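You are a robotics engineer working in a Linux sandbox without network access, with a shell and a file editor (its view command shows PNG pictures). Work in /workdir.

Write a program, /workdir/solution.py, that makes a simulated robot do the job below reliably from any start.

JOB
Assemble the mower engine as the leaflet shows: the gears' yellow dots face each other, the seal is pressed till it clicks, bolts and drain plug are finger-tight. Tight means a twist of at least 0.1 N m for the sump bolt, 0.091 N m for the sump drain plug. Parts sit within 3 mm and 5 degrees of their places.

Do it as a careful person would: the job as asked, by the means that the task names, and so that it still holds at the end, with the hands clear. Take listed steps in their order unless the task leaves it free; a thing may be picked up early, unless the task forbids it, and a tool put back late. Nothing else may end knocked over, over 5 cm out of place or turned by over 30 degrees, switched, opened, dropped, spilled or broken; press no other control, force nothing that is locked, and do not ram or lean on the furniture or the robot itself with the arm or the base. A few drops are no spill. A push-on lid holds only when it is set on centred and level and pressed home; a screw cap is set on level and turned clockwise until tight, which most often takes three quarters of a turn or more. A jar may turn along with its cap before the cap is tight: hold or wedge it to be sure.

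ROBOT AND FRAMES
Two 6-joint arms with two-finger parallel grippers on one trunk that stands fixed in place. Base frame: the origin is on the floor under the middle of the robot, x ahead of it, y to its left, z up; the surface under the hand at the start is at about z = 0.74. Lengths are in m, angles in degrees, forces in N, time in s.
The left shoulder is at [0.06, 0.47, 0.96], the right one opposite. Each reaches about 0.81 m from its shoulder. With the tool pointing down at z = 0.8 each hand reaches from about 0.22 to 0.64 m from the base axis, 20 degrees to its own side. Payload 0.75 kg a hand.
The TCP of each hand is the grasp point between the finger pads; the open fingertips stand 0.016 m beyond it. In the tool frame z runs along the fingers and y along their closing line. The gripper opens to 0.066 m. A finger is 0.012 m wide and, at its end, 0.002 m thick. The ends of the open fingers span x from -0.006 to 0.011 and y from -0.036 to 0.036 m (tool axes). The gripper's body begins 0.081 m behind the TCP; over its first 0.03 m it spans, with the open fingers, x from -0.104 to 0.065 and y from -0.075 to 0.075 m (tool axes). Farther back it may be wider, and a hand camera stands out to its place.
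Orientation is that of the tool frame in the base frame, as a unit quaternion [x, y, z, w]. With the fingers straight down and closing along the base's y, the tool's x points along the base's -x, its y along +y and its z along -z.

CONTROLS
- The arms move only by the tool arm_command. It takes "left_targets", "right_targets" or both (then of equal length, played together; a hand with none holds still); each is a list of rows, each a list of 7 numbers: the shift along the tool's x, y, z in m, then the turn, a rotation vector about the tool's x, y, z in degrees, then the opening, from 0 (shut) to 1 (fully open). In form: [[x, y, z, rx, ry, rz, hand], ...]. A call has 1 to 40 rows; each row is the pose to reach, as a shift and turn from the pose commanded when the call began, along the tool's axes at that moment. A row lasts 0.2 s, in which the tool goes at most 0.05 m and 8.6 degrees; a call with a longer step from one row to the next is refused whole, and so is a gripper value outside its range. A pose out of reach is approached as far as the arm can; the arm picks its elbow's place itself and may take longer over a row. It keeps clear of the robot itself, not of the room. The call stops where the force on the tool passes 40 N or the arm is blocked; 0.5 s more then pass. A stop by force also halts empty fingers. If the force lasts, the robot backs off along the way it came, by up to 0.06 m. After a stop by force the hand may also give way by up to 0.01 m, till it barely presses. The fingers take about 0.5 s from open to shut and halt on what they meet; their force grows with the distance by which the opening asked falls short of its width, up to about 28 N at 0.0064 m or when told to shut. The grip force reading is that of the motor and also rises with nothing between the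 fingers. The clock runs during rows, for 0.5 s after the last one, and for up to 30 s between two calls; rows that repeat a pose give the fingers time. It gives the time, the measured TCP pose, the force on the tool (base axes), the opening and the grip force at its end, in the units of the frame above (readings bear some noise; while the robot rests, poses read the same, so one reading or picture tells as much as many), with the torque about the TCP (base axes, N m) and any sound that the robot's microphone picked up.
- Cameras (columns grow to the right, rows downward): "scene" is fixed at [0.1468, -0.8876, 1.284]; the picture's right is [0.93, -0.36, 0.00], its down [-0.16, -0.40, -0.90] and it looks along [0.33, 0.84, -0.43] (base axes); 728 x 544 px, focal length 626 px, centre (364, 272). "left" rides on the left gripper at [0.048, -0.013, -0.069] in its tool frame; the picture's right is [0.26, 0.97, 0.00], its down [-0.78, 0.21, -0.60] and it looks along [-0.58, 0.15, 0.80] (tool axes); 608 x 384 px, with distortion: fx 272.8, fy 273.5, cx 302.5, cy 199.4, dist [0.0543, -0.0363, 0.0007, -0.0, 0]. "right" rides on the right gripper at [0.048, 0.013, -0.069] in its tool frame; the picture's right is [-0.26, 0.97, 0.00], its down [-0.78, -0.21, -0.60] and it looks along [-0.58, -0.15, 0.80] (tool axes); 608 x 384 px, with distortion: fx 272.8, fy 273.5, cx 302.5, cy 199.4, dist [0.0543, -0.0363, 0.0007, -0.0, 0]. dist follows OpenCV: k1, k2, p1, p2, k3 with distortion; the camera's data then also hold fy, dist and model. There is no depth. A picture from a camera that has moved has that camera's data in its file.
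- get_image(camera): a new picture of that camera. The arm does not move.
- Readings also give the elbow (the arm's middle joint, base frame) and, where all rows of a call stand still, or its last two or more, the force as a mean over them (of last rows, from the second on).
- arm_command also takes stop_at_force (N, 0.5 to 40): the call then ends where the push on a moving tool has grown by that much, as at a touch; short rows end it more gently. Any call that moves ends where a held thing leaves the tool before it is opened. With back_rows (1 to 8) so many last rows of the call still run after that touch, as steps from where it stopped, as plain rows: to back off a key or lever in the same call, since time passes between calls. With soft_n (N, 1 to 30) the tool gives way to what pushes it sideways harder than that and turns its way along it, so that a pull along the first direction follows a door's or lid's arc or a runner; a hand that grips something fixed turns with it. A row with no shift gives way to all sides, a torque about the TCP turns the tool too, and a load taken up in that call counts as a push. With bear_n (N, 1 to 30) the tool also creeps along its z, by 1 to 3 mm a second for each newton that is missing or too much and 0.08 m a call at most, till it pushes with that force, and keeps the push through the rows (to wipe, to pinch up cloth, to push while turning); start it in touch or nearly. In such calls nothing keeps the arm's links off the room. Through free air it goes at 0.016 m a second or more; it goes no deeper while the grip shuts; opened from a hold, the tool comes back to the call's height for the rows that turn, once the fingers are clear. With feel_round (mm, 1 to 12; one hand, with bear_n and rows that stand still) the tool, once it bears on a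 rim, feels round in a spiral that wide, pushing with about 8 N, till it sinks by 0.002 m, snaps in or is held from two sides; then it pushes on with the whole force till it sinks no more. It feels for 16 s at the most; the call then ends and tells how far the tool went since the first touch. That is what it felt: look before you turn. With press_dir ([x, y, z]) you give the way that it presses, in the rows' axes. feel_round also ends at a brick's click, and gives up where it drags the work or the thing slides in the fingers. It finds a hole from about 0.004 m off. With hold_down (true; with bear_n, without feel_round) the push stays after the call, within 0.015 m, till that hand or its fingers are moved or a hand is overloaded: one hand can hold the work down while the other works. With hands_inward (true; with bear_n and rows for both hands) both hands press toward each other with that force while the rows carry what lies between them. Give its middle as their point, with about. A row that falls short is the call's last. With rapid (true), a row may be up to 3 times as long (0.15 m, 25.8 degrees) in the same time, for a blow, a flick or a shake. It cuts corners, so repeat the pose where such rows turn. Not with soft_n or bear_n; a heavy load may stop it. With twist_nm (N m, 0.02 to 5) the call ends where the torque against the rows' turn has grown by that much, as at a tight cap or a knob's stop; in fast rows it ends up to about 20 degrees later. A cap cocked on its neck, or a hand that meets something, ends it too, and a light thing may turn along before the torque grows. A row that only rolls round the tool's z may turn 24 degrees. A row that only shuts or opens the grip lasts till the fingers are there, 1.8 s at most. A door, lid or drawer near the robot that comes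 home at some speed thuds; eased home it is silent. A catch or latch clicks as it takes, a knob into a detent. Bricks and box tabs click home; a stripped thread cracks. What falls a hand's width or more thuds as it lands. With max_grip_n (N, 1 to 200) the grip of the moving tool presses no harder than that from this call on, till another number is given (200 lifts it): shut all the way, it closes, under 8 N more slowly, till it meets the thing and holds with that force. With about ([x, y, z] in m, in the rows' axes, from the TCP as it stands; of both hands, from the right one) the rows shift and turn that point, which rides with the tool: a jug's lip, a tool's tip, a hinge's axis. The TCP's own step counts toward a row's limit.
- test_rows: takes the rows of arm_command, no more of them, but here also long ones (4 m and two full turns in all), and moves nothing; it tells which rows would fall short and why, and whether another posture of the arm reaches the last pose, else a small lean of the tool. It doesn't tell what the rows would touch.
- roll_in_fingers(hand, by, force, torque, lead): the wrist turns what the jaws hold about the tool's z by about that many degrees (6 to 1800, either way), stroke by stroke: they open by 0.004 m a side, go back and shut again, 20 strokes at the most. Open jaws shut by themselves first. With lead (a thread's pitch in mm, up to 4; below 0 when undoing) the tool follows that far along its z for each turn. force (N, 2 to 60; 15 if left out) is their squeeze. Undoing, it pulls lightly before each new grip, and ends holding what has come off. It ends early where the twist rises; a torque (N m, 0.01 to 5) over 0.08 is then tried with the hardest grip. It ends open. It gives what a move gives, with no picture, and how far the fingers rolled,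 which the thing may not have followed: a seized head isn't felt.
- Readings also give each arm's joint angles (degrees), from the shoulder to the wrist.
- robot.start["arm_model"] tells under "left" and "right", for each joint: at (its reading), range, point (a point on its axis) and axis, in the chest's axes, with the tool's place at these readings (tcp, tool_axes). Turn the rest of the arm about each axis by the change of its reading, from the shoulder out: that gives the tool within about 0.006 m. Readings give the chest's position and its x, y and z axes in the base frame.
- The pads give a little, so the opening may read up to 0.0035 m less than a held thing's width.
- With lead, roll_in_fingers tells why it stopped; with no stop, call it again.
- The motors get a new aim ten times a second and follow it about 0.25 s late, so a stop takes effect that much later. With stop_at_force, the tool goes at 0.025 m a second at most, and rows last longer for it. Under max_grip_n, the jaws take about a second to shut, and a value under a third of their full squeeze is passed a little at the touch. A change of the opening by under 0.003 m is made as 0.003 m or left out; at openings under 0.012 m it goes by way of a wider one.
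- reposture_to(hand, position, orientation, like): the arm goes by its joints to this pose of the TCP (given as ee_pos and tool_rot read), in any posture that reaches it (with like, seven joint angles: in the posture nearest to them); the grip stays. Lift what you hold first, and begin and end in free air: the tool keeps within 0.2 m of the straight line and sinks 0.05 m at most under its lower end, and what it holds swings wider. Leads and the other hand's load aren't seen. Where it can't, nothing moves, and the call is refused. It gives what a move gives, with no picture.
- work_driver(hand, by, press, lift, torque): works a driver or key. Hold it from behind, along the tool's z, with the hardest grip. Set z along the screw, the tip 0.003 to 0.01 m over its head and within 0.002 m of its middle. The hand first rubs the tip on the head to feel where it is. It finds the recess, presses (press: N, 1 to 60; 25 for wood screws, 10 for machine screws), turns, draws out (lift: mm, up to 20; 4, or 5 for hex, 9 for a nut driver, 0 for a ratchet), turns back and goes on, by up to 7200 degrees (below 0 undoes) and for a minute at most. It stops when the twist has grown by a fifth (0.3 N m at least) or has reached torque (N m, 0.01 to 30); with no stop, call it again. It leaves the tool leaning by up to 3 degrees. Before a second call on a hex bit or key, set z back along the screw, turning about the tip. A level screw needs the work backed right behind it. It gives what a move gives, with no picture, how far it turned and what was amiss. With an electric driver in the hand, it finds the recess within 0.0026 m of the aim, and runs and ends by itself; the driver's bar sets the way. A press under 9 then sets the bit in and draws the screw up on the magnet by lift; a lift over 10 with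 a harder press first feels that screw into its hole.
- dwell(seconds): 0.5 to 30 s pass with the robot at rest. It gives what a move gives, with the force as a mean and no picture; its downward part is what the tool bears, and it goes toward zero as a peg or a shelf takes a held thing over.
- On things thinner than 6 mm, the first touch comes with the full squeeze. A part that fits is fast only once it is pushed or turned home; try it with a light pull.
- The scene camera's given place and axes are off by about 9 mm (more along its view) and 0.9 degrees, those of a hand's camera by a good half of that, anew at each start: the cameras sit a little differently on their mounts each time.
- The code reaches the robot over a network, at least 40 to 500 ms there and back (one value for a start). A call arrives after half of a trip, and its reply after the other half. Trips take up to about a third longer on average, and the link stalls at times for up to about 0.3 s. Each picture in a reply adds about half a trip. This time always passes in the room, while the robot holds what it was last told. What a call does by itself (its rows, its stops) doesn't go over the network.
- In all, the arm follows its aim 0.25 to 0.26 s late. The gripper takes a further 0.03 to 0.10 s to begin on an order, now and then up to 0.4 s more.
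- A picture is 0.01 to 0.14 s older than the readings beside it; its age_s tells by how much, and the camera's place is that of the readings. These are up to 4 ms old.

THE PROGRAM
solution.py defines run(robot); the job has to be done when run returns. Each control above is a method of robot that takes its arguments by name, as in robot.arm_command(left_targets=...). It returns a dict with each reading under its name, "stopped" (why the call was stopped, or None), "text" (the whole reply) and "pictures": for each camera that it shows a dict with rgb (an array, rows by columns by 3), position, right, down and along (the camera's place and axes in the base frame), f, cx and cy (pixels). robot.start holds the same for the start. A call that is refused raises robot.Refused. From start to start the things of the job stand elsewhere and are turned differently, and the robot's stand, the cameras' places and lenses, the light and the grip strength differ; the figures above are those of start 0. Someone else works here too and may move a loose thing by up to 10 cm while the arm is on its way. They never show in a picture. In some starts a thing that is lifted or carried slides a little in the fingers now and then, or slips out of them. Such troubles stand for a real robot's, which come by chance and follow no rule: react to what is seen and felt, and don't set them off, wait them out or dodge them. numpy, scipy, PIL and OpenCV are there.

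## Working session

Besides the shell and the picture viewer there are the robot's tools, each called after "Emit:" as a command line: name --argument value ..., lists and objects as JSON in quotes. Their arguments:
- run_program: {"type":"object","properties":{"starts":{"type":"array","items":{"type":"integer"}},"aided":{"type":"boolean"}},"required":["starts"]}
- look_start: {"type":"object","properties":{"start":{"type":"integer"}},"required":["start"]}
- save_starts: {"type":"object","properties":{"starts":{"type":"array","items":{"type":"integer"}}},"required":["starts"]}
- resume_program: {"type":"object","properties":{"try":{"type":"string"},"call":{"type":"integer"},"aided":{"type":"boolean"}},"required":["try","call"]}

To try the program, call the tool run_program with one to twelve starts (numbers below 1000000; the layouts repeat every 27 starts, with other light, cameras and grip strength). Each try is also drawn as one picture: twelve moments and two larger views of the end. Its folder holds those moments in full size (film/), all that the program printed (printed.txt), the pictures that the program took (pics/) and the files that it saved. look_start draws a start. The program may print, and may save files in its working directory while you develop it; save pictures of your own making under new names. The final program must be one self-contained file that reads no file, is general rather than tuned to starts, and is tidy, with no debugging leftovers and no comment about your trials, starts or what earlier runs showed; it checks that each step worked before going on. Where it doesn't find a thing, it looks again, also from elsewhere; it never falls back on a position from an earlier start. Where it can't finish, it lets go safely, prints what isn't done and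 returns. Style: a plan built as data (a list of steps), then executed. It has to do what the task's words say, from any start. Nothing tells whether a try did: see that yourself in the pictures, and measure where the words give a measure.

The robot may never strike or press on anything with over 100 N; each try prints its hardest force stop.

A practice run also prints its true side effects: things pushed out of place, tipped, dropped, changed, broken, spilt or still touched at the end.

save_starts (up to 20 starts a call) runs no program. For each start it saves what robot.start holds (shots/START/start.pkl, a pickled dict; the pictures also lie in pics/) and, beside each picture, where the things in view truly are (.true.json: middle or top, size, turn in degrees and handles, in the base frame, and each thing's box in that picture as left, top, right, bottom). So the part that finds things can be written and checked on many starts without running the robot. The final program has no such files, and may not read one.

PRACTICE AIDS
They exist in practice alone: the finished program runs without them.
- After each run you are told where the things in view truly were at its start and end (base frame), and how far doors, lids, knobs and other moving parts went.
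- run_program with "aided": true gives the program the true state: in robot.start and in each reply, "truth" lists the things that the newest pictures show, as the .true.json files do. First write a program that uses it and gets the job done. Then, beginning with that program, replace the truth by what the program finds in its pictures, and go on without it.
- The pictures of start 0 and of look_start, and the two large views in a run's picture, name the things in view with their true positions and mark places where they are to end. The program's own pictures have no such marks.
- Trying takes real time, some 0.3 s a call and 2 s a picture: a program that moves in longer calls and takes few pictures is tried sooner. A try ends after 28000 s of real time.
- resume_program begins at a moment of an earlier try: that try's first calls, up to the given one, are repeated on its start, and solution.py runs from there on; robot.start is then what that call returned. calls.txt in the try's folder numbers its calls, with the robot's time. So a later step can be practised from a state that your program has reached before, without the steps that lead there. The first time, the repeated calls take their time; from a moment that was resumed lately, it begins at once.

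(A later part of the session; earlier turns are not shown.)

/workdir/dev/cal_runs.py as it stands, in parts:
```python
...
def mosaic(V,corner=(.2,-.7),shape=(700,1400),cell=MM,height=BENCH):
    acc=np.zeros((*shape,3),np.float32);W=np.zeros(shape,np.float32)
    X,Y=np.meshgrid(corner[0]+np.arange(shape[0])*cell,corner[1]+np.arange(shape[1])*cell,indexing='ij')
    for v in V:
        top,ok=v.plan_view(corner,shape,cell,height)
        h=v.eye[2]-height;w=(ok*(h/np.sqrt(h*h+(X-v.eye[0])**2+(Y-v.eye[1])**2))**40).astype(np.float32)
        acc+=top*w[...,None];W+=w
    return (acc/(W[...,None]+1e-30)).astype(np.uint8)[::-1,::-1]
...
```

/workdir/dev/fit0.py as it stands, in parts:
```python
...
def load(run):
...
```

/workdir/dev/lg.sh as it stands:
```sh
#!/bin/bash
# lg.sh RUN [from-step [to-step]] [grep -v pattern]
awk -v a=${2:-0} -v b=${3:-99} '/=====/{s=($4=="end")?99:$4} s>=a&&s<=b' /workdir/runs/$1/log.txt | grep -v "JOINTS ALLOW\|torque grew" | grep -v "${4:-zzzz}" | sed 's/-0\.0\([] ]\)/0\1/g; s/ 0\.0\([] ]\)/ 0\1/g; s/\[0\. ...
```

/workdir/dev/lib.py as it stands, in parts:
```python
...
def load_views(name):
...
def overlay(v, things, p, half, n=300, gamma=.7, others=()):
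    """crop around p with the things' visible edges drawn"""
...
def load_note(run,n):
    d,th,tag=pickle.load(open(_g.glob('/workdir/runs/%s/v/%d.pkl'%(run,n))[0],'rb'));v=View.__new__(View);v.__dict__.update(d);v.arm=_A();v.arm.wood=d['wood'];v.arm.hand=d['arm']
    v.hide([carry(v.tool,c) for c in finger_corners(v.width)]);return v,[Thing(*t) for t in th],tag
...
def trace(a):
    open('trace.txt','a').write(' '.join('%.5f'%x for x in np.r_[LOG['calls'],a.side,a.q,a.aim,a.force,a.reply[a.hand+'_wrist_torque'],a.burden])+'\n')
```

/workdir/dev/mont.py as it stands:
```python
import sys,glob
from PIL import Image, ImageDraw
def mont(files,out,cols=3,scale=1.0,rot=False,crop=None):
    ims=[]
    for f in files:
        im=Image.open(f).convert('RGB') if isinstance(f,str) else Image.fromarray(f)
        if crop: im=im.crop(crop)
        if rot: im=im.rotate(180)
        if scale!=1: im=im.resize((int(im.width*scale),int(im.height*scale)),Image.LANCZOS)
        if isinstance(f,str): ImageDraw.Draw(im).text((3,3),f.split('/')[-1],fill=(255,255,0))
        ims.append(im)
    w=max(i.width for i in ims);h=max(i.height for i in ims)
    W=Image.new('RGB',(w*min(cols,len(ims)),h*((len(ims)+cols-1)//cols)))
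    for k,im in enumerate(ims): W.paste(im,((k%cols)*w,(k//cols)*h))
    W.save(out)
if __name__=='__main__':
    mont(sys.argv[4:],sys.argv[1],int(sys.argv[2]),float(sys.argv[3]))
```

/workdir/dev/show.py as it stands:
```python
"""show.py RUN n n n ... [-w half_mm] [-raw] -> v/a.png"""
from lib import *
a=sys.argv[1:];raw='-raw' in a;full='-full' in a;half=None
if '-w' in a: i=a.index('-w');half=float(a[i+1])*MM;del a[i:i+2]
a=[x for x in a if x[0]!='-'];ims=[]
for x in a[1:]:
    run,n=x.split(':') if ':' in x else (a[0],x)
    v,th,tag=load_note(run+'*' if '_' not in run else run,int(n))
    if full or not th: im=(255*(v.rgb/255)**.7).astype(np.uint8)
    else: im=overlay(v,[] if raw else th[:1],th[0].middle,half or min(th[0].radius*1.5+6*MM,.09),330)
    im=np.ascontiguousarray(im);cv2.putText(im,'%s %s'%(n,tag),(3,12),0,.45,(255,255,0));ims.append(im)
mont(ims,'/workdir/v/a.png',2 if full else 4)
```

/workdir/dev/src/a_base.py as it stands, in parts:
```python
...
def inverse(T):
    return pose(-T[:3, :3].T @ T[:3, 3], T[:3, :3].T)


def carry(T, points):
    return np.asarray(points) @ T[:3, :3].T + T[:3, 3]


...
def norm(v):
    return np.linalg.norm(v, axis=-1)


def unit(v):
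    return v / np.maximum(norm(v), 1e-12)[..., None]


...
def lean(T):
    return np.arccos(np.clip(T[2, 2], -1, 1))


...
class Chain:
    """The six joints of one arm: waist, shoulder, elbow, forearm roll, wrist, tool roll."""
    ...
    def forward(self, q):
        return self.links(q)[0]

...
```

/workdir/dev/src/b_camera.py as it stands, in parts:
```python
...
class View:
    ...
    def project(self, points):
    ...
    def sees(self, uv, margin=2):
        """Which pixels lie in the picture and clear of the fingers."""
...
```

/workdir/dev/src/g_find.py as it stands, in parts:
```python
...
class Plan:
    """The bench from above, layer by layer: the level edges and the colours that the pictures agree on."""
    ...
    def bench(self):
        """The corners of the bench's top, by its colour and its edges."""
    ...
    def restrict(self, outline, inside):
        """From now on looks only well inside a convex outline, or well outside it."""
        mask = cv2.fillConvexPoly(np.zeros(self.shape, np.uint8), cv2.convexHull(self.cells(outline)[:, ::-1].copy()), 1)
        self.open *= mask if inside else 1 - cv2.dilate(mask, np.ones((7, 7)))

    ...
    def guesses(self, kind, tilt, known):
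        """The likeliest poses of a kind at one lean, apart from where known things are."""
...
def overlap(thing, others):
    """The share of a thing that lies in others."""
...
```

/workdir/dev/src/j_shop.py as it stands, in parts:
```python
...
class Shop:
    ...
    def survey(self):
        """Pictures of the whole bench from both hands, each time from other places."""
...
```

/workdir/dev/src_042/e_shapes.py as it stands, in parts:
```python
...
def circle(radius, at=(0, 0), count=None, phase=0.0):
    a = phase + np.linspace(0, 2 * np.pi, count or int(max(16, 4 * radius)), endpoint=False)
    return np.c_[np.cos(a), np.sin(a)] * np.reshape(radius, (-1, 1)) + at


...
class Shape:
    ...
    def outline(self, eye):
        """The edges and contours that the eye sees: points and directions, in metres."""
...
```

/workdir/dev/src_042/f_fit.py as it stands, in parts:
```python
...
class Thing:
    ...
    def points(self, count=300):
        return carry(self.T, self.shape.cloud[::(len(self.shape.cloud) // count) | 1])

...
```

View /workdir/v/a.png

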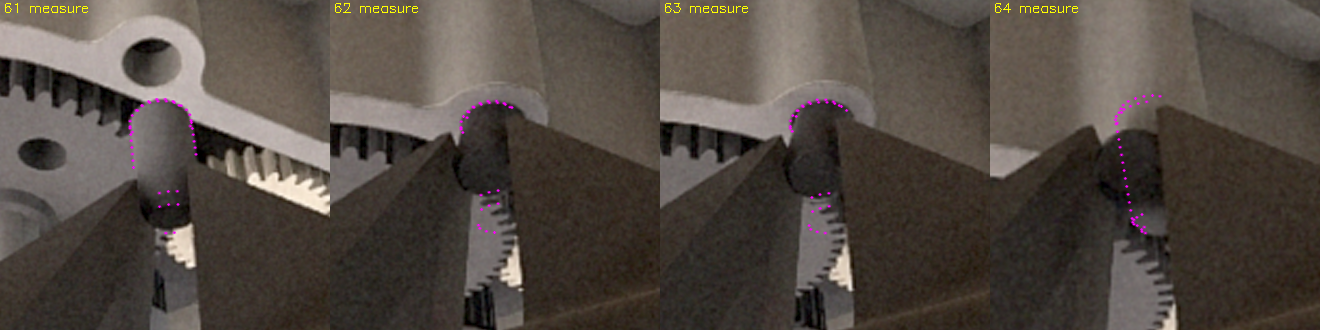

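```bash
cd /workdir/dev; ps aux | grep t_find | head -2 | awk '{print $6/1000" MB"}'; W=120 ./lg.sh 053_start29 9 9 | head -60
```

```text
342.752 MB
378.94 MB
488 ===== 9 cover real 1166 cpu 123
488 pick cover left 12.19 H(27,0,0) 40.00
492 recognise cover [-0.4 -0.1 0.5 0 0.0 0] 1.00 #81
498 at grip [-0.2 0.7 -0.4 -0.2 0.5 -0.2]
499 recognise cover [0.2 0.2 0.1 0 0.0 0.1] 0.93 #82
500 shut 44.50 33.10 [0.5 0 -0.2 0 0.2 0.1]
501 haul [16.6 50.7 66.1 32.8 30.0 -44.9] -0.01 10.35
502 haul [16.7 50.4 64.6 31.1 31.5 -43.0] -0.00 10.39
503 haul [16.7 50.0 64.7 31.2 31.4 -43.0] 0.00 10.38
504 haul [16.7 49.7 65.3 31.3 31.2 -43.3] 0.00 10.36
505 haul [16.7 49.5 65.7 31.8 31.0 -43.8] 0.00 10.34
506 haul [16.7 49.2 65.8 31.8 31.0 -43.8] 0.01 10.33
507 haul [16.7 48.9 67.1 32.5 30.4 -44.6] 0.00 10.28
508 haul [16.7 48.6 67.5 32.6 30.3 -44.8] 0.00 10.26
509 haul [16.7 48.3 68.0 32.8 29.9 -45.0] 0.00 10.24
510 haul [16.7 48.0 68.8 33.2 29.7 -45.4] 0.00 10.20
511 haul [16.7 47.7 69.3 33.6 29.6 -46.0] 0.00 10.18
512 haul [16.7 47.4 69.4 33.6 29.5 -46.0] 0.01 10.17
513 haul [16.7 47.1 70.3 34.2 29.1 -46.6] 0.00 10.13
514 haul [16.6 46.8 70.7 34.3 29.0 -46.7] 0.01 10.11
515 haul [16.6 46.5 71.8 35.0 28.5 -47.6] 0.00 10.07
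516 haul [16.6 46.2 72.3 35.2 28.3 -47.9] 0.00 10.04
517 haul [16.6 45.9 72.7 35.7 28.1 -48.3] 0.01 10.02
518 haul [16.6 45.6 73.6 36.1 27.7 -48.7] 0.00 9.98
519 haul [16.6 45.3 74.1 36.3 27.5 -49.0] 0.00 9.95
520 haul [16.6 45.0 74.5 36.7 27.4 -49.5] 0.00 9.93
521 haul [16.6 44.7 75.4 37.2 27.0 -50.1] 0.00 9.89
522 haul [16.6 44.3 76.0 37.7 26.7 -50.5] 0.00 9.86
523 haul [16.6 44.0 76.9 38.2 26.4 -51.1] 0.00 9.81
524 haul [16.5 43.7 77.3 38.6 26.2 -51.7] 0.00 9.80
525 haul [16.5 43.4 77.6 38.7 26.1 -51.7] 0.01 9.77
526 haul [16.5 43.1 78.6 39.4 25.8 -52.5] 0.00 9.72
527 haul [16.5 42.7 79.1 39.8 25.5 -53.0] 0.01 9.70
528 haul [16.5 42.4 79.8 40.5 25.3 -53.9] 0.00 9.66
529 haul [16.5 42.1 80.6 41.1 24.9 -54.4] 0.00 9.62
530 haul [16.4 41.7 81.2 41.6 24.8 -54.9] 0.00 9.59
531 haul [16.4 41.4 82.0 42.1 24.4 -55.6] 0.00 9.54
532 haul [16.4 41.0 82.6 42.5 24.2 -56.0] 0.00 9.51
533 haul [16.3 40.7 83.1 42.7 24.2 -56.4] 0.00 9.48
534 haul [16.3 40.4 83.5 43.1 24.1 -56.8] 0.01 9.45
535 haul [16.3 40.0 84.5 43.8 23.8 -57.7] 0.00 9.40
536 haul [16.3 39.7 85.5 44.7 23.4 -58.5] 0.00 9.35
537 measure cover [0.7 -0.2 0.5 0.3 0.3 -0.6] 1.00 44.50 #83
539 measure cover [0 0 0 0 0.0 0] 1.02 44.20 #84
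545 over mouth [-0.3 0.3 -2.8 0.6 0.4 0]
546 dipped -2.60 [-1.0 0.4 0.5 0.3 0.6 0] [-4.7 5.0 -5.1]
547 bear 8.00 [-2.4 4.2 -13.3 1.8 0.7 -0.4] [0.6 -1.1 -3.7]
548 measure cover [0 0 0.0 0 0 0] 1.01 44.20 #85
558 over mouth [-0.3 0.4 -3.2 -0.4 -0.1 0.2]
559 dipped 0.92 [-0.4 0.8 0.6 -0.5 -0.1 0.5] [-1.4 1.9 -4.4]
560 bear 8.00 [-2.7 5.1 -13.7 2.3 0.8 -0.5] [-4.1 4.2 -5.2]
561 measure cover [0 0 0.0 0 0 0] 0.97 44.20 #86
571 over mouth [-0.6 0.3 -2.7 -0.3 -0.2 0]
572 dipped 1.15 [-1.6 1.4 0.3 -0.3 0.1 0] [2.3 -0.8 -3.3]
573 bear 8.00 [-2.8 4.7 -13.9 2.4 0.9 -0.4] [3.4 -2.6 -2.9]
574 measure cover [0 0 0 0.0 0.1 0] 0.98 44.20 #87
589 over mouth [-0.3 -0.2 -2.2 -0.7 -0.4 0.1]
590 dipped 1.61 [-2.0 -1.0 0.8 -0.7 -0.1 0.2] [-1.4 3.0 -3.3]
591 bear 8.00 [-1.6 4.8 -14.2 2.1 1.0 -0.4] [2.7 -2.8 -3.9]
592 measure cover [0 0 0 0 0 0] 0.98 44.20 #88
```

```bash
cd /workdir/dev; cat tr.py; python tr.py 053_start29 538 549; python tr.py 053_start29 557 560; cat /tmp/f1.txt /tmp/f2.txt | cut -c1-150
```

```text
"""tr.py RUN from to : q-aim and force per call"""
import sys,glob,numpy as np
np.set_printoptions(precision=2,suppress=True,linewidth=200)
D=np.loadtxt(glob.glob('/workdir/runs/%s*/trace.txt'%sys.argv[1])[0])
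for r in D[(D[:,0]>=int(sys.argv[2]))&(D[:,0]<=int(sys.argv[3]))]:
    print(int(r[0]),np.degrees(r[2:8]).round(1),np.degrees(r[2:8]-r[8:14]),r[14:17],r[17:20])
538 [ 48.9  45.5  50.4   9.6  43.7 -10.9] [-0.11  1.38  0.64 -0.28  0.52 -0.08] [-4.   4.2 -4.8] [ 0.14 -0.1  -0.01]
540 [ 48.9  45.6  51.7   9.9  42.  -11.6] [-0.03  1.24  0.47 -0.31  0.71 -0.34] [-2.5  3.3 -3.7] [ 0.05 -0.11  0.04]
541 [ 48.9  45.6  51.7  10.1  41.7 -11.5] [-0.03  1.32  0.76 -0.12  0.21 -0.72] [-1.8  2.9 -3.4] [ 0.1  -0.05  0.01]
542 [ 48.8  45.7  51.7  10.1  42.2 -11.2] [-0.07  1.31  0.77  0.29  0.57 -0.51] [-5.1  5.7 -4.9] [0.19 0.03 0.03]
543 [ 48.8  45.7  51.8  10.1  41.8 -11.5] [-0.06  1.27  0.84  0.03  0.41 -0.18] [ 2.2 -2.2 -3.6] [ 0.27  0.11 -0.01]
544 [ 48.8  45.7  52.3  10.1  41.8 -11.5] [-0.04  2.26  0.41 -0.27  0.72 -0.32] [ 3.7 -4.9 -4.8] [ 0.13 -0.05  0.04]
545 [ 48.9  45.7  52.4  10.2  41.4 -11.5] [-0.04  2.3   0.96 -0.21  0.69 -0.3 ] [ 1.  -1.  -5.2] [0.3  0.1  0.01]
546 [ 48.9  46.1  52.7  10.   40.7 -11.6] [ 0.02  1.16  1.02 -0.31  0.23 -0.29] [-4.7  5.  -5.1] [ 0.01 -0.04  0.02]
547 [ 48.9  46.9  52.9   9.6  42.2 -11.7] [ 0.    1.07  0.78  0.06  0.1  -0.38] [ 0.6 -1.1 -3.7] [0.19 0.14 0.04]
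549 [ 48.9  46.9  51.4   9.1  44.5 -11.1] [-0.01  4.35  1.72  0.07 -0.03 -0.44] [  5.6  -5.7 -10.9] [ 0.03 -0.04  0.02]
557 [ 48.9  46.7  50.    9.7  43.9 -11.2] [-0.03  2.5   0.99 -0.21  0.61 -0.38] [ 0.  -0.9 -6.9] [ 0.09 -0.07  0.01]
558 [ 48.9  46.7  50.    9.7  43.9 -11.1] [-0.03  2.49  0.98 -0.06  0.61 -0.83] [ 2.3 -1.4 -6.3] [ 0.12 -0.08  0.  ]
559 [ 48.9  46.9  50.    9.9  43.7 -11.6] [-0.05  1.03  0.89  0.13  0.45 -0.71] [-1.4  1.9 -4.4] [ 0.29  0.07 -0.04]
560 [ 48.9  47.   52.7   9.3  42.8 -11.6] [ 0.02  1.3   0.9  -0.19  0.24 -0.34] [-4.1  4.2 -5.2] [ 0.   -0.03  0.02]
```

```bash
cd /workdir/dev; cat > t_dowel.py <<'E'
import glob,re,sys,numpy as np
from lib import *
for d in sorted(sum([glob.glob('/workdir/runs/%s_*'%r) for r in sys.argv[2:]],[])):
    if not glob.glob(d+'/trace.txt'): continue
    D=np.loadtxt(d+'/trace.txt');kind=None
    for l in open(d+'/log.txt'):
        w=l.split()
        if len(w)<3 or not w[0].isdigit(): continue
        if w[2]=='=====': kind=w[4] if len(w)>4 else None
        if kind!=sys.argv[1]: continue
        if w[2]=='dipped':
            r=D[D[:,0]==int(w[0])][0];ch=Chain(int(r[1]),np.array([.06,-.47*r[1],.96]));T=ch.forward(r[2:8]);rad=unit((T[:3,3]-ch.shoulder)*[1,1,0])
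            print('\n',d[-11:],w[0],'slant %2.0f'%(np.arccos(-T[2,2])/DEG),'close.rad %.2f'%abs(T[:3,1]@rad),'dip',w[3],end=' ')
        if w[2]=='bear':
            g=np.array(re.findall(r'\[(.*?)\]',l)[0].split(),float);print('%s:(%.0f,%.0f)'%(w[3][:-3],norm(g[:2]),g[2]),end=' ')
        if w[2] in('seated',): print('SEATED',w[3],end=' ')
        if w[2]=='slid?': print('SLID',end=' ')
        if w[2]=='touched': print('| touch',end=' ')
        if w[2]=='TROUBLE': print('TROUBLE',end=' ')
E
python t_dowel.py dowel 042 053 | cut -c1-190; echo; cat /tmp/f1.txt /tmp/f2.txt | cut -c1-150
```

```text
 /042_start1 24 slant  3 close.rad 0.62 dip -4.20 8:(1,-1) SEATED -0.21 | touch 8:(0,5) 11:(1,4) 15:(1,4) 18:(1,4) 22:(1,4) 26:(1,4) SLID 
 /042_start1 77 slant 20 close.rad 0.90 dip -0.19 8:(1,3) 8:(0,3) 11:(0,-1) 8:(1,1) 11:(1,-1) SEATED 0.16 | touch 8:(1,5) 11:(2,4) 11:(2,4) 15:(2,4) 18:(2,4) 22:(2,4) 26:(1,4) 
 042_start12 168 slant 19 close.rad 0.49 dip 0.38 8:(0,5) 11:(1,5) 14:(1,4) 
 042_start12 186 slant 17 close.rad 0.51 dip -0.10 8:(1,4) 12:(1,4) 16:(0,3) 16:(1,2) 16:(1,-0) 8:(1,1) 11:(1,1) 15:(1,-1) SEATED 2.45 | touch 8:(3,9) 8:(2,8) 8:(2,7) 8:(3,6) 8:(2,6) 11:(2,6
 042_start12 256 slant  3 close.rad 0.64 dip -3.03 8:(0,-1) 8:(0,0) 8:(1,-0) SEATED 1.23 | touch 8:(2,4) 8:(2,4) 8:(2,4) 11:(2,4) 15:(2,4) 18:(2,4) 22:(2,4) 26:(2,4) 
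Traceback (most recent call last):
  File "/workdir/dev/t_dowel.py", line 6, in <module>
    for l in open(d+'/log.txt'):
             ~~~~^^^^^^^^^^^^^^
FileNotFoundError: [Errno 2] No such file or directory: '/workdir/runs/042_start2/log.txt'
```

```bash
cd /workdir/dev; sed -i "s|if not glob.glob(d+'/trace.txt'): continue|if not glob.glob(d+'/log.txt') or not glob.glob(d+'/trace.txt'): continue|" t_dowel.py; python t_dowel.py dowel 042 053 | sed 's/| touch.*//' | cut -c1-150 | tail -22; echo; sleep 200; cat /tmp/f1.txt /tmp/f2.txt | cut -c1-150
```

```text
 042_start12 256 slant  3 close.rad 0.64 dip -3.03 8:(0,-1) 8:(0,0) 8:(1,-0) SEATED 1.23 
 /042_start3 184 slant  2 close.rad 0.69 dip -2.95 8:(0,-1) 8:(0,2) 11:(1,0) 11:(1,0) 15:(1,-2) SEATED 0.16 
 /042_start3 239 slant  2 close.rad 0.50 dip 0.24 8:(1,4) 8:(0,4) 11:(0,3) 14:(4,-5) SLID TROUBLE 
 /042_start3 352 slant 10 close.rad 0.85 dip -2.80 8:(0,-5) SEATED -0.53 
 /042_start4 27 slant  3 close.rad 0.89 dip -0.61 8:(1,2) 8:(1,1) 8:(1,1) 11:(1,-0) 8:(1,2) 11:(1,2) 15:(1,-1) SEATED 1.18 
 /042_start4 85 slant  2 close.rad 0.52 dip -4.08 8:(1,-2) SEATED 1.25 
 /042_start5 160 slant 22 close.rad 0.47 dip 0.92 8:(1,5) 11:(2,4) 11:(3,3) 11:(3,2) 11:(5,-1) SLID TROUBLE 
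 /042_start5 271 slant  2 close.rad 0.71 dip -3.10 8:(0,-1) 8:(0,0) 11:(0,-0) SEATED 1.30 
 /042_start5 320 slant  1 close.rad 0.92 dip -1.82 8:(2,0) 8:(2,0) 11:(2,-2) SEATED 1.33 
 /042_start6 43 slant  3 close.rad 0.91 dip -2.67 8:(1,1) 11:(1,-0) SLID SEATED 1.95 
 /042_start6 97 slant 34 close.rad 0.99 dip -1.26 8:(1,-2) SLID 
 /042_start6 106 slant 59 close.rad 0.99 dip -3.08 8:(2,-0) 8:(5,-2) SEATED 2.11 TROUBLE TROUBLE TROUBLE SLID SLID TROUBLE TROUBLE 
 /042_start7 47 slant  3 close.rad 0.79 dip -1.14 8:(1,1) 8:(1,-1) 8:(0,-1) SEATED 0.86 
 /042_start7 91 slant 13 close.rad 0.68 dip -0.70 8:(1,2) 8:(1,2) 11:(1,-0) 8:(1,1) 11:(1,1) 15:(0,-1) SEATED 0.32 
 053_start28 382 slant  3 close.rad 0.62 dip -3.42 8:(1,-0) 8:(1,-0) SEATED 0.96 
 053_start28 433 slant 29 close.rad 0.90 dip 1.68 8:(9,0) 8:(9,0) 11:(8,-0) SLID 
 053_start28 448 slant 26 close.rad 0.91 dip 2.25 8:(5,2) 8:(6,1) 8:(6,1) 12:(7,-3) SLID SEATED -5.14 TROUBLE TROUBLE TROUBLE TROUBLE TROUBLE SLID SLI
 053_start29 376 slant 16 close.rad 0.35 dip -0.98 8:(1,3) 11:(0,1) 11:(0,0) 14:(0,-2) 8:(1,0) 11:(1,-1) SEATED 0.32 
 053_start29 426 slant 30 close.rad 0.96 dip -3.80 8:(1,-1) SEATED 1.49 
 053_start34 442 slant  0 close.rad 0.68 dip 0.63 8:(1,5) 11:(1,5) 14:(0,4) 
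 053_start34 460 slant  3 close.rad 0.68 dip -0.55 8:(1,2) 8:(1,2) 12:(1,-1) 8:(1,1) 11:(1,-0) SEATED 1.48 
 053_start34 514 slant 13 close.rad 0.85 dip -1.49 8:(0,3) 11:(0,0) 11:(0,-0) 8:(1,0) 8:(1,0) 11:(1,-1) SEATED 0.98 
```

```bash
cd /workdir/dev; W=120 ./lg.sh 053_start30 4 4 'stock\|found' | head -24; echo; W=150 ./lg.sh 053_start32 2 2 'stock\|found' | head -24
```

```text
275 ===== 4 washer real 781 cpu 94
275 pick washer right 2.74 H(-0.5,0,0) 20.00
277 recognise washer [-0.1 -0.2 0.1 0 0.0 0] 1.01 #35
285 touch [-0.1 -0.4 -1.2 -0.1 0.2 0.2] [-3.6 -3.7 4.9]
286 at grip [0 -0.2 -1.3 0 0.1 0.2]
287 recognise washer [0 0.2 0.2 0 0.0 0] 0.95 #36
288 shut 33.60 33.10 [-0.4 0 1.0 0.1 0.1 -0.2]
290 measure washer [2.2 0 0.0 -0.1 -0.2 0] 0.88 33.60 #37
292 measure washer [0 0.2 0.2 0 0.7 0] 0.97 33.60 #38
294 STOPPED stopped in row 1 (right hand): the held thing left the tool; the commanded pose is now the measured one
294 TROUBLE the right arm is held up
295 slid? 0.41 0.69 [-4.9 -0.2 9.2 0 -20.0 0.2]
295 measure washer [-4.9 -0.2 9.2 0 -20.0 0.2] 0.69 0.00 #39
369 TROUBLE the washer is not to be seen
441 TROUBLE the washer is not to be seen
513 TROUBLE the washer is not to be seen
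585 TROUBLE the washer is not to be seen
585 FAIL Traceback (most recent call last):
File "/workdir/dev/lib.py", line 117, in drive
try: S.carry_out(len(S.mounted),PLAN[i]);true_note(S,i)
~~~~~~~~~~~^^^^^^^^^^^^^^^^^^^^^^^^
File "/workdir/dev/src/j_shop.py", line 488, in carry_out
raise Trouble('the %s could not be fitted' % step.kind)
lib.Trouble: the washer could not be fitted

181 ===== 2 governor gear real 693 cpu 133
181 pick governor gear right 0.99 H(1.5,0,0) 10.00
183 recognise governor gear [0.8 -0.2 0.2 0 0.0 0] 1.31 #20
189 at grip [-0.1 -0.1 -0.5 1.0 0.3 -0.1]
190 recognise governor gear [0 0 0.3 0 0.0 0.2] 1.38 #21
191 shut 41.80 32.90 [-0.2 0 0.3 0 -1.0 -0.2]
193 measure governor gear [1.4 -0.2 0 0.1 -0.4 0.3] 1.25 41.80 #22
195 slid? 1.12 1.40 [-0.1 0 1.9 0.2 -3.3 -0.1]
195 measure governor gear [-0.1 0 1.9 0.2 -3.3 -0.1] 1.40 41.80 #23
196 STOPPED stopped in row 13 (right hand): the held thing left the tool; the commanded pose is now the measured one
196 TROUBLE the right arm was stopped on its way
197 slid? 0.32 0.59 [3.6 0.2 6.1 -0.3 -14.4 -0.6]
197 measure governor gear [3.6 0.2 6.1 -0.3 -14.4 -0.6] 0.59 0.00 #24
271 TROUBLE the governor gear is not to be seen
343 TROUBLE the governor gear is not to be seen
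415 TROUBLE the governor gear is not to be seen
487 TROUBLE the governor gear is not to be seen
487 FAIL Traceback (most recent call last):
File "/workdir/dev/lib.py", line 117, in drive
try: S.carry_out(len(S.mounted),PLAN[i]);true_note(S,i)
~~~~~~~~~~~^^^^^^^^^^^^^^^^^^^^^^^^
File "/workdir/dev/src/j_shop.py", line 488, in carry_out
raise Trouble('the %s could not be fitted' % step.kind)
lib.Trouble: the governor gear could not be fitted
```

```bash
cd /workdir/dev; grep -h "left the tool\|HEARD" ../runs/053*/log.txt | cut -c1-110 | head -20; W=140 ./lg.sh 053_start35 1 1 'stock\|found\|haul' | head -24; echo; W=140 ./lg.sh 053_start34 5 5 'stock\|found\|haul' | head -12; echo;  W=140 ./lg.sh 053_start34 9 9 'stock\|found\|haul' | head -14
```

```text
 294   538 STOPPED stopped in row 1 (right hand): the held thing left the tool; the commanded pose is now the 
 196   357 STOPPED stopped in row 13 (right hand): the held thing left the tool; the commanded pose is now the
 270   474 STOPPED stopped in row 6 (left hand): the held thing left the tool; the commanded pose is now the m
 215   670 STOPPED stopped in row 6 (left hand): the held thing left the tool; the commanded pose is now the m
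130 ===== 1 camshaft real 526 cpu 90
130 pick camshaft left 12.73 H(54,0,0) 40.00
132 recognise camshaft [-0.5 0.3 0 0 0.0 0] 1.11 #13
136 at grip [0.4 0.3 0.5 0.1 0.4 0.3]
137 recognise camshaft [-0.1 -0.1 -0.1 0 0.0 -0.3] 1.03 #14
138 shut 13.20 34.00 [0.1 0 -0.6 0.2 0.4 0.3]
196 measure camshaft [0.4 -0.2 -0.4 0.9 0.2 0.9] 1.12 13.40 #15
198 measure camshaft [-0.2 -0.2 0.2 0.5 -0.2 0.2] 1.08 13.40 #16
202 down [0.5 1.1 -1.2 0.1 -0.1 -0.1]
206 recognise camshaft [0.7 -0.1 0 0 0.0 0.4] 1.12 #17
206 pick camshaft left 0.14 H(54,0,0) 0.00
209 recognise camshaft [0 -0.5 0.2 0 0.0 0] 1.09 #18
212 at grip [-0.1 -0.2 0.3 -0.2 -0.5 -0.2]
213 recognise camshaft [0.3 -0.1 0.2 0 0.0 -0.1] 1.11 #19
214 shut 13.40 32.60 [0.1 0 -0.2 0 0.2 -0.1]
215 STOPPED stopped in row 6 (left hand): the held thing left the tool; the commanded pose is now the measured one
216 measure camshaft [0.2 0.2 0 -0.1 -0.3 -0.1] 0.23 0.00 #20
216 TROUBLE the camshaft is not in the fingers
217 measure camshaft [-0.2 -0.2 0.1 0 -0.2 -0.2] 0.19 0.00 #21
290 pick camshaft left 0.14 H(54,0,0) 0.00
293 recognise camshaft [2.3 -3.0 0 0 0.0 7.4] 0.12 #22
293 TROUBLE the camshaft is not where it was
365 pick camshaft left inf H(54,0,0) 159.07
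365 TROUBLE no hand can bring the camshaft to its place

261 ===== 5 bearing real 789 cpu 102
261 pick bearing left 0.01 H(3,0,0) 0.00
263 recognise bearing [0.5 0.6 0.1 0 0.0 0] 1.06 #40
267 at grip [0.1 -0.1 0.5 0.3 -0.1 0.1]
268 recognise bearing [0 -0.1 0.1 0 0.0 0] 0.94 #41
269 shut 43.20 32.40 [-0.6 0 -1.1 0 -0.2 -0.1]
270 STOPPED stopped in row 6 (left hand): the held thing left the tool; the commanded pose is now the measured one
271 slid? 0.25 0.58 [3.5 -0.1 9.5 -0.2 -7.7 -0.2]
271 measure bearing [3.5 -0.1 9.5 -0.2 -7.7 -0.2] 0.58 0.00 #42
271 TROUBLE the bearing is not in the fingers
272 slid? 0.59 0.80 [-3.8 -1.2 11.1 0.8 -5.7 -0.5]
272 measure bearing [0.2 0.1 -0.1 -0.1 0.5 0.1] 0.59 0.00 #43

582 ===== 9 cover real 1328 cpu 136
582 pick cover left 3.00 H(27,0,0) 10.00
584 recognise cover [-0.1 0.2 -0.2 0 0.0 0.1] 0.88 #80
589 at grip [0.5 -0.4 0.2 -0.5 0.3 0.2]
590 recognise cover [-0.1 -0.1 0.4 0 0.0 0] 0.85 #81
591 shut 45.60 32.90 [-0.5 0 -0.5 0 -0.6 -0.2]
621 slid? 0.29 0.52 [-12.2 0.2 -2.2 -0.1 -23.0 0.1]
621 measure cover [2.3 -0.1 1.3 -0.4 1.3 -0.1] 0.46 44.40 #82
621 TROUBLE the cover is not in the fingers
622 slid? 0.33 0.52 [-12.2 0.2 -2.2 0 -23.1 -0.2]
622 measure cover [2.1 -0.2 1.2 -0.1 0.9 -0.5] 0.47 44.40 #83
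626 slid? 0.30 0.50 [-11.8 0.3 -1.9 -0.4 -22.3 0.5]
626 measure cover [1.9 -0.2 0.6 -0.2 0.4 -0.9] 0.42 44.40 #84
632 down [-4.0 2.8 -6.4 0.5 0.9 -0.1]
```

```bash
cd /workdir/dev; cat > t_drop.py <<'E'
import glob,re,sys,numpy as np
for d in sorted(sum([glob.glob('/workdir/runs/%s_*/log.txt'%r) for r in sys.argv[1:]],[])):
    out=[];t0=None;n=0;ev=False
    for l in open(d):
        w=l.split()
        if len(w)<3 or not w[0].isdigit(): continue
        if w[2]=='pick': kind=w[3][:4]
        if w[2]=='shut': t0=float(w[1]);n+=1;out.append(' '+kind);first=True
        if w[2]=='measure' and t0 is not None:
            g=np.array(re.findall(r'\[(.*?)\]',l)[0].split(),float);sc,wd=map(float,l.split(']')[1].split()[:2])
            if (np.linalg.norm(g[:3])>1.7) and sc>.7 and wd>1 and kind not in('gask','bolt','dowe'): out.append('~%.0f@%.0f'%(np.linalg.norm(g[:3]),float(w[1])-t0))
        if 'left the tool' in l and t0 is not None and kind!='gask': out.append('!DROP@%.0f'%(float(w[1])-t0));ev=True
    print(d[14:-8],''.join(out)[:175])
E
python t_drop.py 020 025 027 035 038 039 040 041 042 053; cat /tmp/f1.txt /tmp/f2.txt | cut -c1-150
```

```text
Traceback (most recent call last):
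  File "/workdir/dev/t_drop.py", line 10, in <module>
    g=np.array(re.findall(r'\[(.*?)\]',l)[0].split(),float);sc,wd=map(float,l.split(']')[1].split()[:2])
                                                            ^^^^^
ValueError: could not convert string to float: '#3'
```

```bash
cd /workdir/dev; sed -i "s/if w\[2\]=='measure' and t0 is not None:/if w[2]=='measure' and t0 is not None and len(l.split(']')[1].split())>2:/" t_drop.py; python t_drop.py 035 038 039 040 041 042 053; cat /tmp/f1.txt /tmp/f2.txt | cut -c1-150; ps aux | grep t_find | wc -l
```

```text
035_start4  bolt bolt bolt bolt bolt bolt plug!DROP@64!DROP@64
038_start4  plug seal
039_start4  seal pull
040_start12  timi cams cams cams gove slee wash bear bear bear bear!DROP@2
040_start3  timi cams~2@20 cams~4@26~4@44 gove slee wash~2@1!DROP@7 wash bear bear dowe dowe dowe gask cove cove bolt bolt bolt bolt bolt bolt
040_start4  timi cams gove slee wash bear dowe dowe gask cove~2@1 bolt bolt bolt bolt bolt
040_start6  timi cams~2@2 cams~4@27~4@42 gove~4@8 gove slee~10@11 wash~2@2~2@65!DROP@67
041_start1  timi cams cams~10@44 cams~3@13 gove slee wash bear bear dowe dowe
041_start12  timi cams gove slee wash!DROP@1 wash bear
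041_start3  timi cams cams~2@22 gove slee wash wash bear dowe dowe dowe gask cove bolt bolt bolt bolt
041_start4  timi cams gove slee wash bear dowe dowe gask
041_start5  timi~3@1 cams~2@16~2@27~2@40~4@65 gove slee wash bear
041_start6  timi~5@10 cams~5@14 cams~5@2~4@39~3@70~4@86~4@96 gove slee wash bear dowe dowe dowe gask
042_start1  dowe dowe gask
042_start12  timi wash bear dowe dowe gask
042_start3  timi wash bear dowe dowe dowe dowe gask
042_start4  dowe dowe gask
042_start5  timi~3@2 wash~3@1 bear dowe dowe dowe gask
042_start6  dowe dowe dowe dowe
042_start7  dowe dowe dowe gask
053_start28  timi cams cams~2@16 gove slee wash bear bear dowe dowe
053_start29  timi timi~4@8 timi cams~6@25 gove slee wash bear~2@24 dowe dowe dowe gask cove cove
053_start30  timi cams~2@27 cams~2@35~3@51~2@66~3@78 gove slee wash~2@2!DROP@12
053_start31 
053_start32  timi cams~2@2~3@20 cams~2@2~2@16 gove~2@8!DROP@12
053_start33 
053_start34  timi cams~6@64 gove slee wash wash bear!DROP@3 bear dowe dowe dowe gask cove cove~2@244~3@253 bolt bolt bolt
053_start35  timi timi cams cams!DROP@3
3
```

```bash
cd /workdir/dev; grep -h -A1 "pick bearing" ../runs/053*/log.txt ../runs/042*/log.txt >/dev/null; grep -h "shut 4[0-3]" ../runs/053*/log.txt | cut -c1-70 | head -14; OMP_NUM_THREADS=1 python show.py 053 053_start30:38 053_start30:39 053_start32:23 053_start32:24 053_start35:19 053_start35:20 053_start34:41 053_start34:42 -w 60
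```

```text
 180   320 shut 42.80 31.10 [-0.4 -0.0 0.1 0.1 0.2 0.2]
 280   454 shut 43.20 30.90 [-0.3 0.0 -0.4 0.0 -0.5 -0.1]
 303   488 shut 43.20 31.20 [0.2 0.0 0.8 0.0 -0.2 -0.0]
 201   354 shut 42.80 33.20 [0.4 0.0 -0.5 0.0 -0.2 -0.9]
 281   465 shut 42.60 33.10 [0.8 -0.0 0.4 0.0 0.6 -0.2]
 218   428 shut 41.80 33.40 [2.3 0.0 -0.4 -0.0 0.6 -0.1]
 191   345 shut 41.80 32.90 [-0.2 0.0 0.3 -0.0 -1.0 -0.2]
 157   307 shut 41.70 33.00 [-0.1 -0.0 -0.6 0.1 0.7 0.4]
 269   471 shut 43.20 32.40 [-0.6 0.0 -1.1 0.0 -0.2 -0.1]
 353   633 shut 43.20 32.80 [-1.1 0.0 -1.2 0.0 -0.3 -0.2]
```

View /workdir/v/a.png

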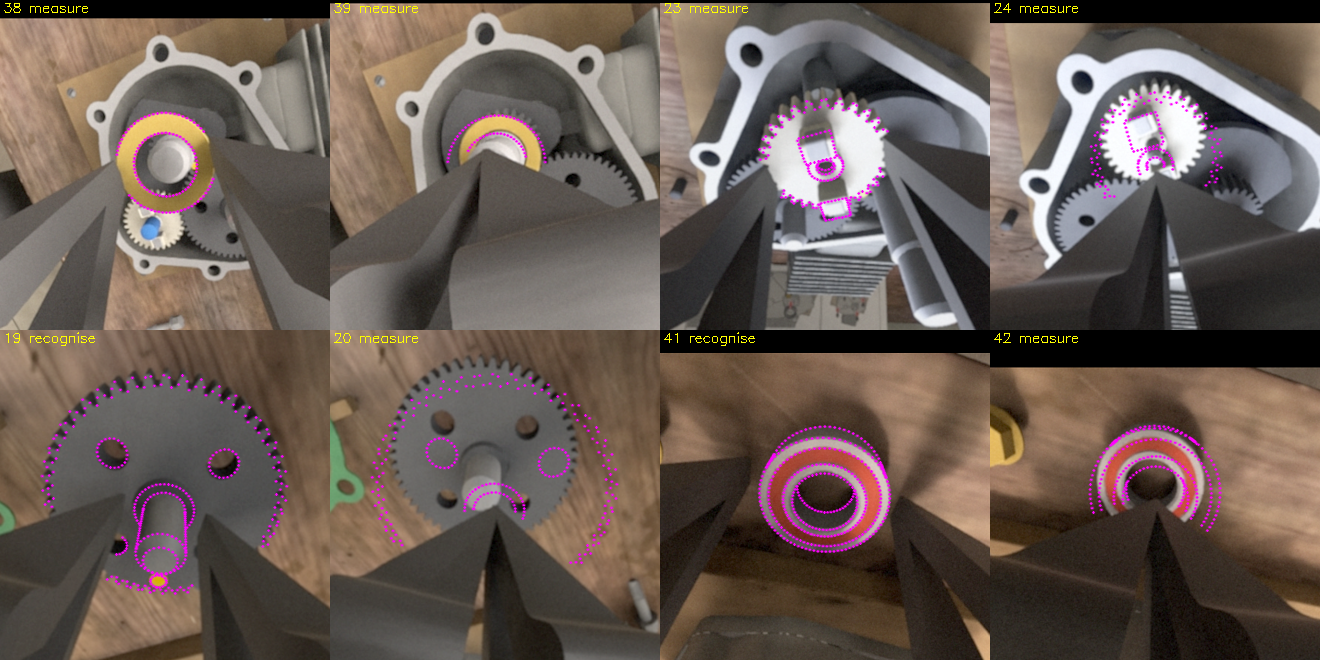

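```bash
cd /workdir/dev; OMP_NUM_THREADS=1 python - <<'E'
from lib import *
from cal_runs import mosaic
ims=[]
for k in (2,3):
    A,V,D=load_views(f'/workdir/runs/053_start35/survey{k}.pkl');K,b=pickle.load(open(f'/workdir/runs/053_start35/known{k}.pkl','rb'))
    im=np.ascontiguousarray(mosaic(V,(.27,.2),(450,450)));px=lambda p:(int(449-(p[1]-.2)/MM),int(449-(p[0]-.27)/MM))
    for kind,T,s in K:
        if kind=='camshaft':
            t=Thing(kind,T);print(t.middle,lean(T)/DEG,s)
            for p in carry(T,t.shape.outline(carry(inverse(T),t.middle+UP))[0]): cv2.circle(im,px(p),0,(255,0,255))
    ims.append(im)
v,th,tag=load_note('053_start35',22);ims.append(cv2.resize(v.rgb,(712,450)))
cv2.imwrite('/workdir/v/a.png',np.hstack(ims)[...,::-1])
E
cat /tmp/f1.txt /tmp/f2.txt | cut -c1-150
```

```text
[0.57 0.38 0.78] 0.0 1.0145585974295768
[0.55 0.47 0.78] 130.77271373700378 0.5628498619828444
```

View /workdir/v/a.png

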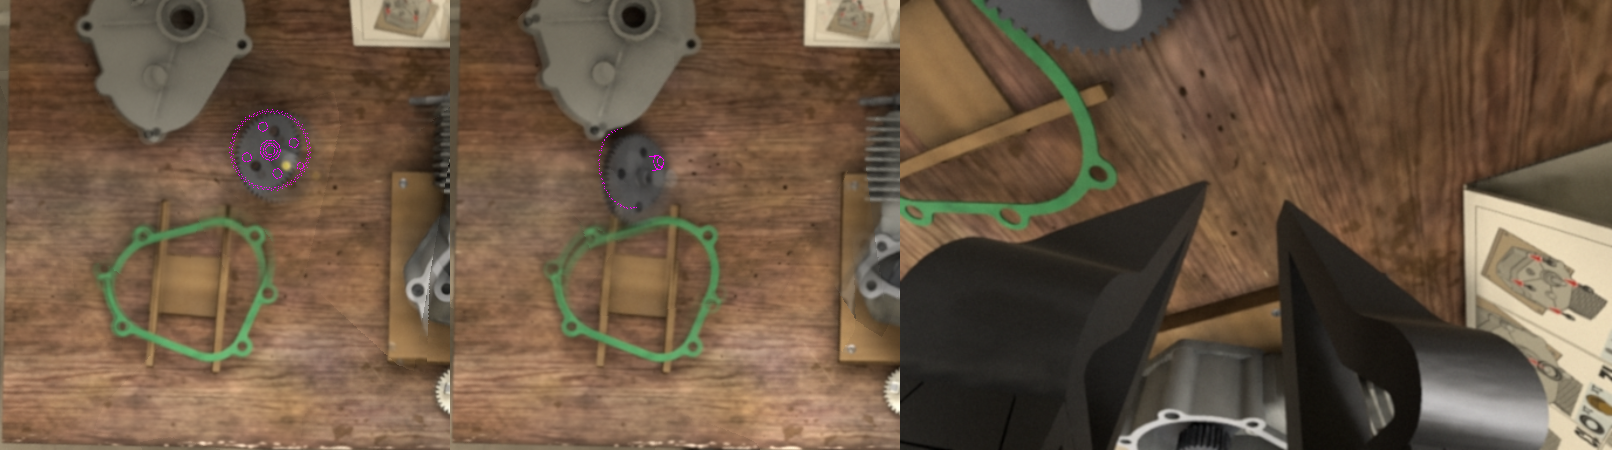

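```bash
cd /workdir/dev; cat > t_one.py <<'E'
"""t_one.py survey.pkl known.pkl kind : all fits of a kind"""
import lib
from lib import *
A,V,D=load_views(sys.argv[1]);K,b=pickle.load(open(sys.argv[2],'rb'));kind=sys.argv[3]
known=[Thing(*k) for k in K if k[0]!=kind]
P=Plan(V,(.2,-.7),(.72,1.4));P.restrict(b+unit(b-b.mean(0))*12*MM,True)
for l in known:
    if l.kind=='leaflet': P.restrict(l.points(20000),False)
for tilt in LOOKS[kind].leans[:int(sys.argv[4]) if len(sys.argv)>4 else 9]:
    for g in itertools.islice(P.guesses(kind,tilt*DEG,known),8):
        f=fit(g,V,known);print(tilt,g.middle/MM,f.middle/MM,'%.2f'%f.score,np.array(getattr(f,'parts',0)),'ov %.2f'%overlap(f,known))
E
OMP_NUM_THREADS=1 python t_one.py ../runs/053_start35/survey3.pkl ../runs/053_start35/known3.pkl camshaft 1; cat /tmp/f1.txt /tmp/f2.txt | cut -c1-150
```

```text
0 [552. 464. 778.] [551.61 466.36 777.94] 0.25 [0.2  0.81] ov 0.00
0 [484. 102. 778.] [483.55 105.12 778.01] 0.20 [0.16 0.95] ov 0.17
0 [408. 124. 778.] [410.24 125.97 777.85] 0.28 [0.22 0.93] ov 0.25
0 [454. 102. 778.] [456.38 100.67 778.02] 0.21 [0.17 0.95] ov 0.13
0 [412. 222. 778.] [410.29 222.14 777.93] 0.22 [0.21 0.36] ov 0.30
0 [636. 504. 778.] [640.78 505.91 778.01] 0.16 [0.12 0.91] ov 0.00
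0 [694. 520. 778.] [694.29 513.67 777.97] 0.20 [0.16 0.82] ov 0.03
0 [708. 458. 778.] [711.06 459.18 777.91] 0.21 [0.16 0.71] ov 0.06
```

```bash
cd /workdir/dev; cat > showat.py <<'E'
"""showat.py survey.pkl x y z half_mm [n] : the best views of a point"""
from lib import *
A,V,D=load_views(sys.argv[1]);p=np.array(sys.argv[2:5],float);h=float(sys.argv[5])*MM
V=[v for v in V if v.sees(v.project(p),10)];V.sort(key=lambda v:-(unit(v.eye-p)[2]-4*norm(v.eye-p)))
mont([overlay(v,[],p,h,300) for v in V[:int(sys.argv[6]) if len(sys.argv)>6 else 4]],'/workdir/v/a.png',4)
E
OMP_NUM_THREADS=1 python showat.py ../runs/053_start35/survey3.pkl .545 .47 .78 70
```

```text
(no output)
```

View /workdir/v/a.png

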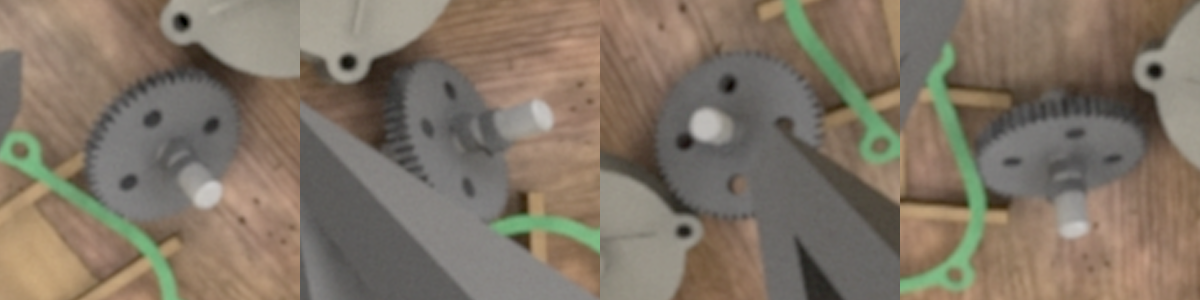

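```bash
cd /workdir/dev
sleep 330; cat /tmp/f1.txt /tmp/f2.txt | cut -c1-150
```

```text
== start 33
camshaft      0.60(0.35 0.74) z12 l125 ?(0.42,-0.00)  | 0.59(0.38 0.39) z1 l50 ?(0.23,-0.15)
pulley        0.62(0.77 0.23) z0 l0   | 0.19(0.50 0.00) z0 l0 ?(0.26,0.16)
washer        0.79(0.85 0.36) z0 l0   | 0.28(0.79 0.01) z-0 l0 ?(0.70,-0.33)
timing gear   0.69(0.54 0.83) z-0 l0   | 0.38(0.33 0.43) z-0 l0 ?(0.70,-0.32)
  t106 22 bench 0.600 x 1.000
== start 28
camshaft      0.88(0.51 0.88) z5 l0 
dowel         1.01(0.65 0.89) z0 l0   0.73(0.47 0.95) z0 l0   | 0.50(0.32 0.85) z-3 l92 ?(0.22,-0.37)
  t63 22 bench 0.600 x 1.000
== start 29
leaflet       0.82(0.95 0.21) z1 l0   | 0.75(0.73 0.29) z-0 l0 
timing gear   0.68(0.53 0.91) z0 l0   | 0.41(0.33 0.55) z-0 l0 ?(0.40,-0.23)
dowel         0.89(0.58 0.94) z0 l0   0.84(0.55 0.97) z0 l0   | 0.51(0.37 0.45) z18 l90 ?(0.63,-0.59)
  t65 22 bench 0.600 x 1.000
== start 30
  t59 22 bench 0.600 x 1.000
== start 31
  t70 22 bench 0.600 x 1.000
== start 32
camshaft      0.85(0.47 0.94) z-0 l0   | 0.42(0.23 0.78) z0 l126 ?(0.60,0.28)
timing gear   0.84(0.46 0.89) z0 l0   | 0.31(0.24 0.72) z-0 l0 ?(0.36,-0.39)
seal          0.84(0.73 0.73) z0 l0   | 0.45(0.41 0.85) z12 l1 ?(0.59,-0.14)
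governor gear 0.81(0.37 0.76) z0 l0   | 0.53(0.24 0.55) z0 l0 ?(0.43,-0.21)
plug          0.65(0.38 0.79) z-2 l53   | 0.37(0.22 0.87) z11 l104 ?(0.47,-0.52)
dowel         1.01(0.66 0.96) z0 l0   0.90(0.62 0.96) z4 l3 
  t103 22 bench 0.600 x 1.000
== start 34
timing gear   0.82(0.45 0.85) z-0 l0   | 0.45(0.35 0.74) z-0 l0 ?(0.42,-0.20)
bolt          1.00(0.58 0.92) z-0 l81   0.88(0.51 0.91) z0 l82   0.84(0.49 0.95) z1 l82   0.82(0.47 0.91) z0 l83   | 0.50(0.29 0.60) z-4 l85 
  t65 22 bench 0.600 x 1.000
== start 35
  t60 22 bench 0.600 x 1.000
== start 37
governor gear 0.80(0.36 0.97) z-0 l0   | 0.58(0.29 0.40) z0 l0 ?(0.48,-0.05)
  t62 22 bench 0.600 x 1.000
== start 40
dowel         0.92(0.60 0.60) z-0 l0   0.58(0.46 0.40) z15 l1 ?(0.36,0.26)  | 0.52(0.40 0.42) z6 l89 ?(0.38,0.28)
  t65 22 bench 0.600 x 1.000
== start 42
timing gear   0.63(0.50 0.96) z-0 l0   | 0.43(0.34 0.60) z-0 l0 ?(0.57,0.08)
seal          0.85(0.73 0.93) z-0 l0   | 0.46(0.42 0.92) z12 l2 ?(0.31,0.12)
governor gear 0.71(0.32 0.96) z-0 l0   | 0.42(0.30 0.26) z5 l1 ?(0.60,0.01)
bolt          0.94(0.55 0.84) z-0 l81   0.93(0.54 0.83) z-0 l82   0.85(0.49 0.88) z1 l85   0.79(0.46 0.79) z-0 l82   | 0.56(0.32 0.49) z4 l80 
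  t88 22 bench 0.600 x 1.000
== start 43
camshaft      1.01(0.58 0.96) z5 l0 
  t58 22 bench 0.600 x 1.000
== start 44
bolt          1.00(0.58 0.94) z0 l82   0.97(0.56 0.93) z0 l81   0.94(0.55 0.90) z0 l81   0.75(0.44 0.88) z-1 l82   | 0.50(0.29 0.70) z-2 l82 
  t59 22 bench 0.600 x 1.000
== start 45
  t58 22 bench 0.600 x 1.000
== start 47
timing gear   0.74(0.58 0.84) z-0 l0   | 0.44(0.34 0.65) z-0 l0 ?(0.57,0.02)
  t71 22 bench 0.600 x 1.000
== start 48
bearing       0.85(0.72 0.50) z-0 l0   | 0.65(0.55 0.41) z0 l0 ?(0.36,-0.15)
washer        0.88(0.81 0.96) z10 l7   | 0.66(0.58 0.66) z0 l0 
  t61 22 bench 0.600 x 1.000
== start 49
timing gear   0.63(0.50 0.81) z0 l0   | 0.43(0.24 0.50) z0 l0 ?(0.61,0.03)
governor gear 0.84(0.38 0.96) z-0 l0   | 0.46(0.23 0.41) z0 l0 ?(0.48,-0.17)
  t66 22 bench 0.600 x 1.000
== start 50
gasket        0.99(0.89 0.95) z14 l0   | 0.66(0.56 0.80) z0 l0 ?(0.41,0.14)
camshaft      0.91(0.53 0.93) z5 l0 
  t62 22 bench 0.600 x 1.000
== start 51
camshaft      1.03(0.60 0.93) z5 l0 
washer        0.91(0.84 0.97) z11 l2 
  t58 22 bench 0.600 x 1.000
== start 52
gasket        1.00(0.89 0.94) z13 l0   | 0.63(0.54 0.74) z0 l0 ?(0.43,0.10)
timing gear   0.60(0.47 0.91) z-0 l0   | 0.43(0.34 0.51) z0 l0 ?(0.51,-0.60)
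  t59 22 bench 0.600 x 1.000
```

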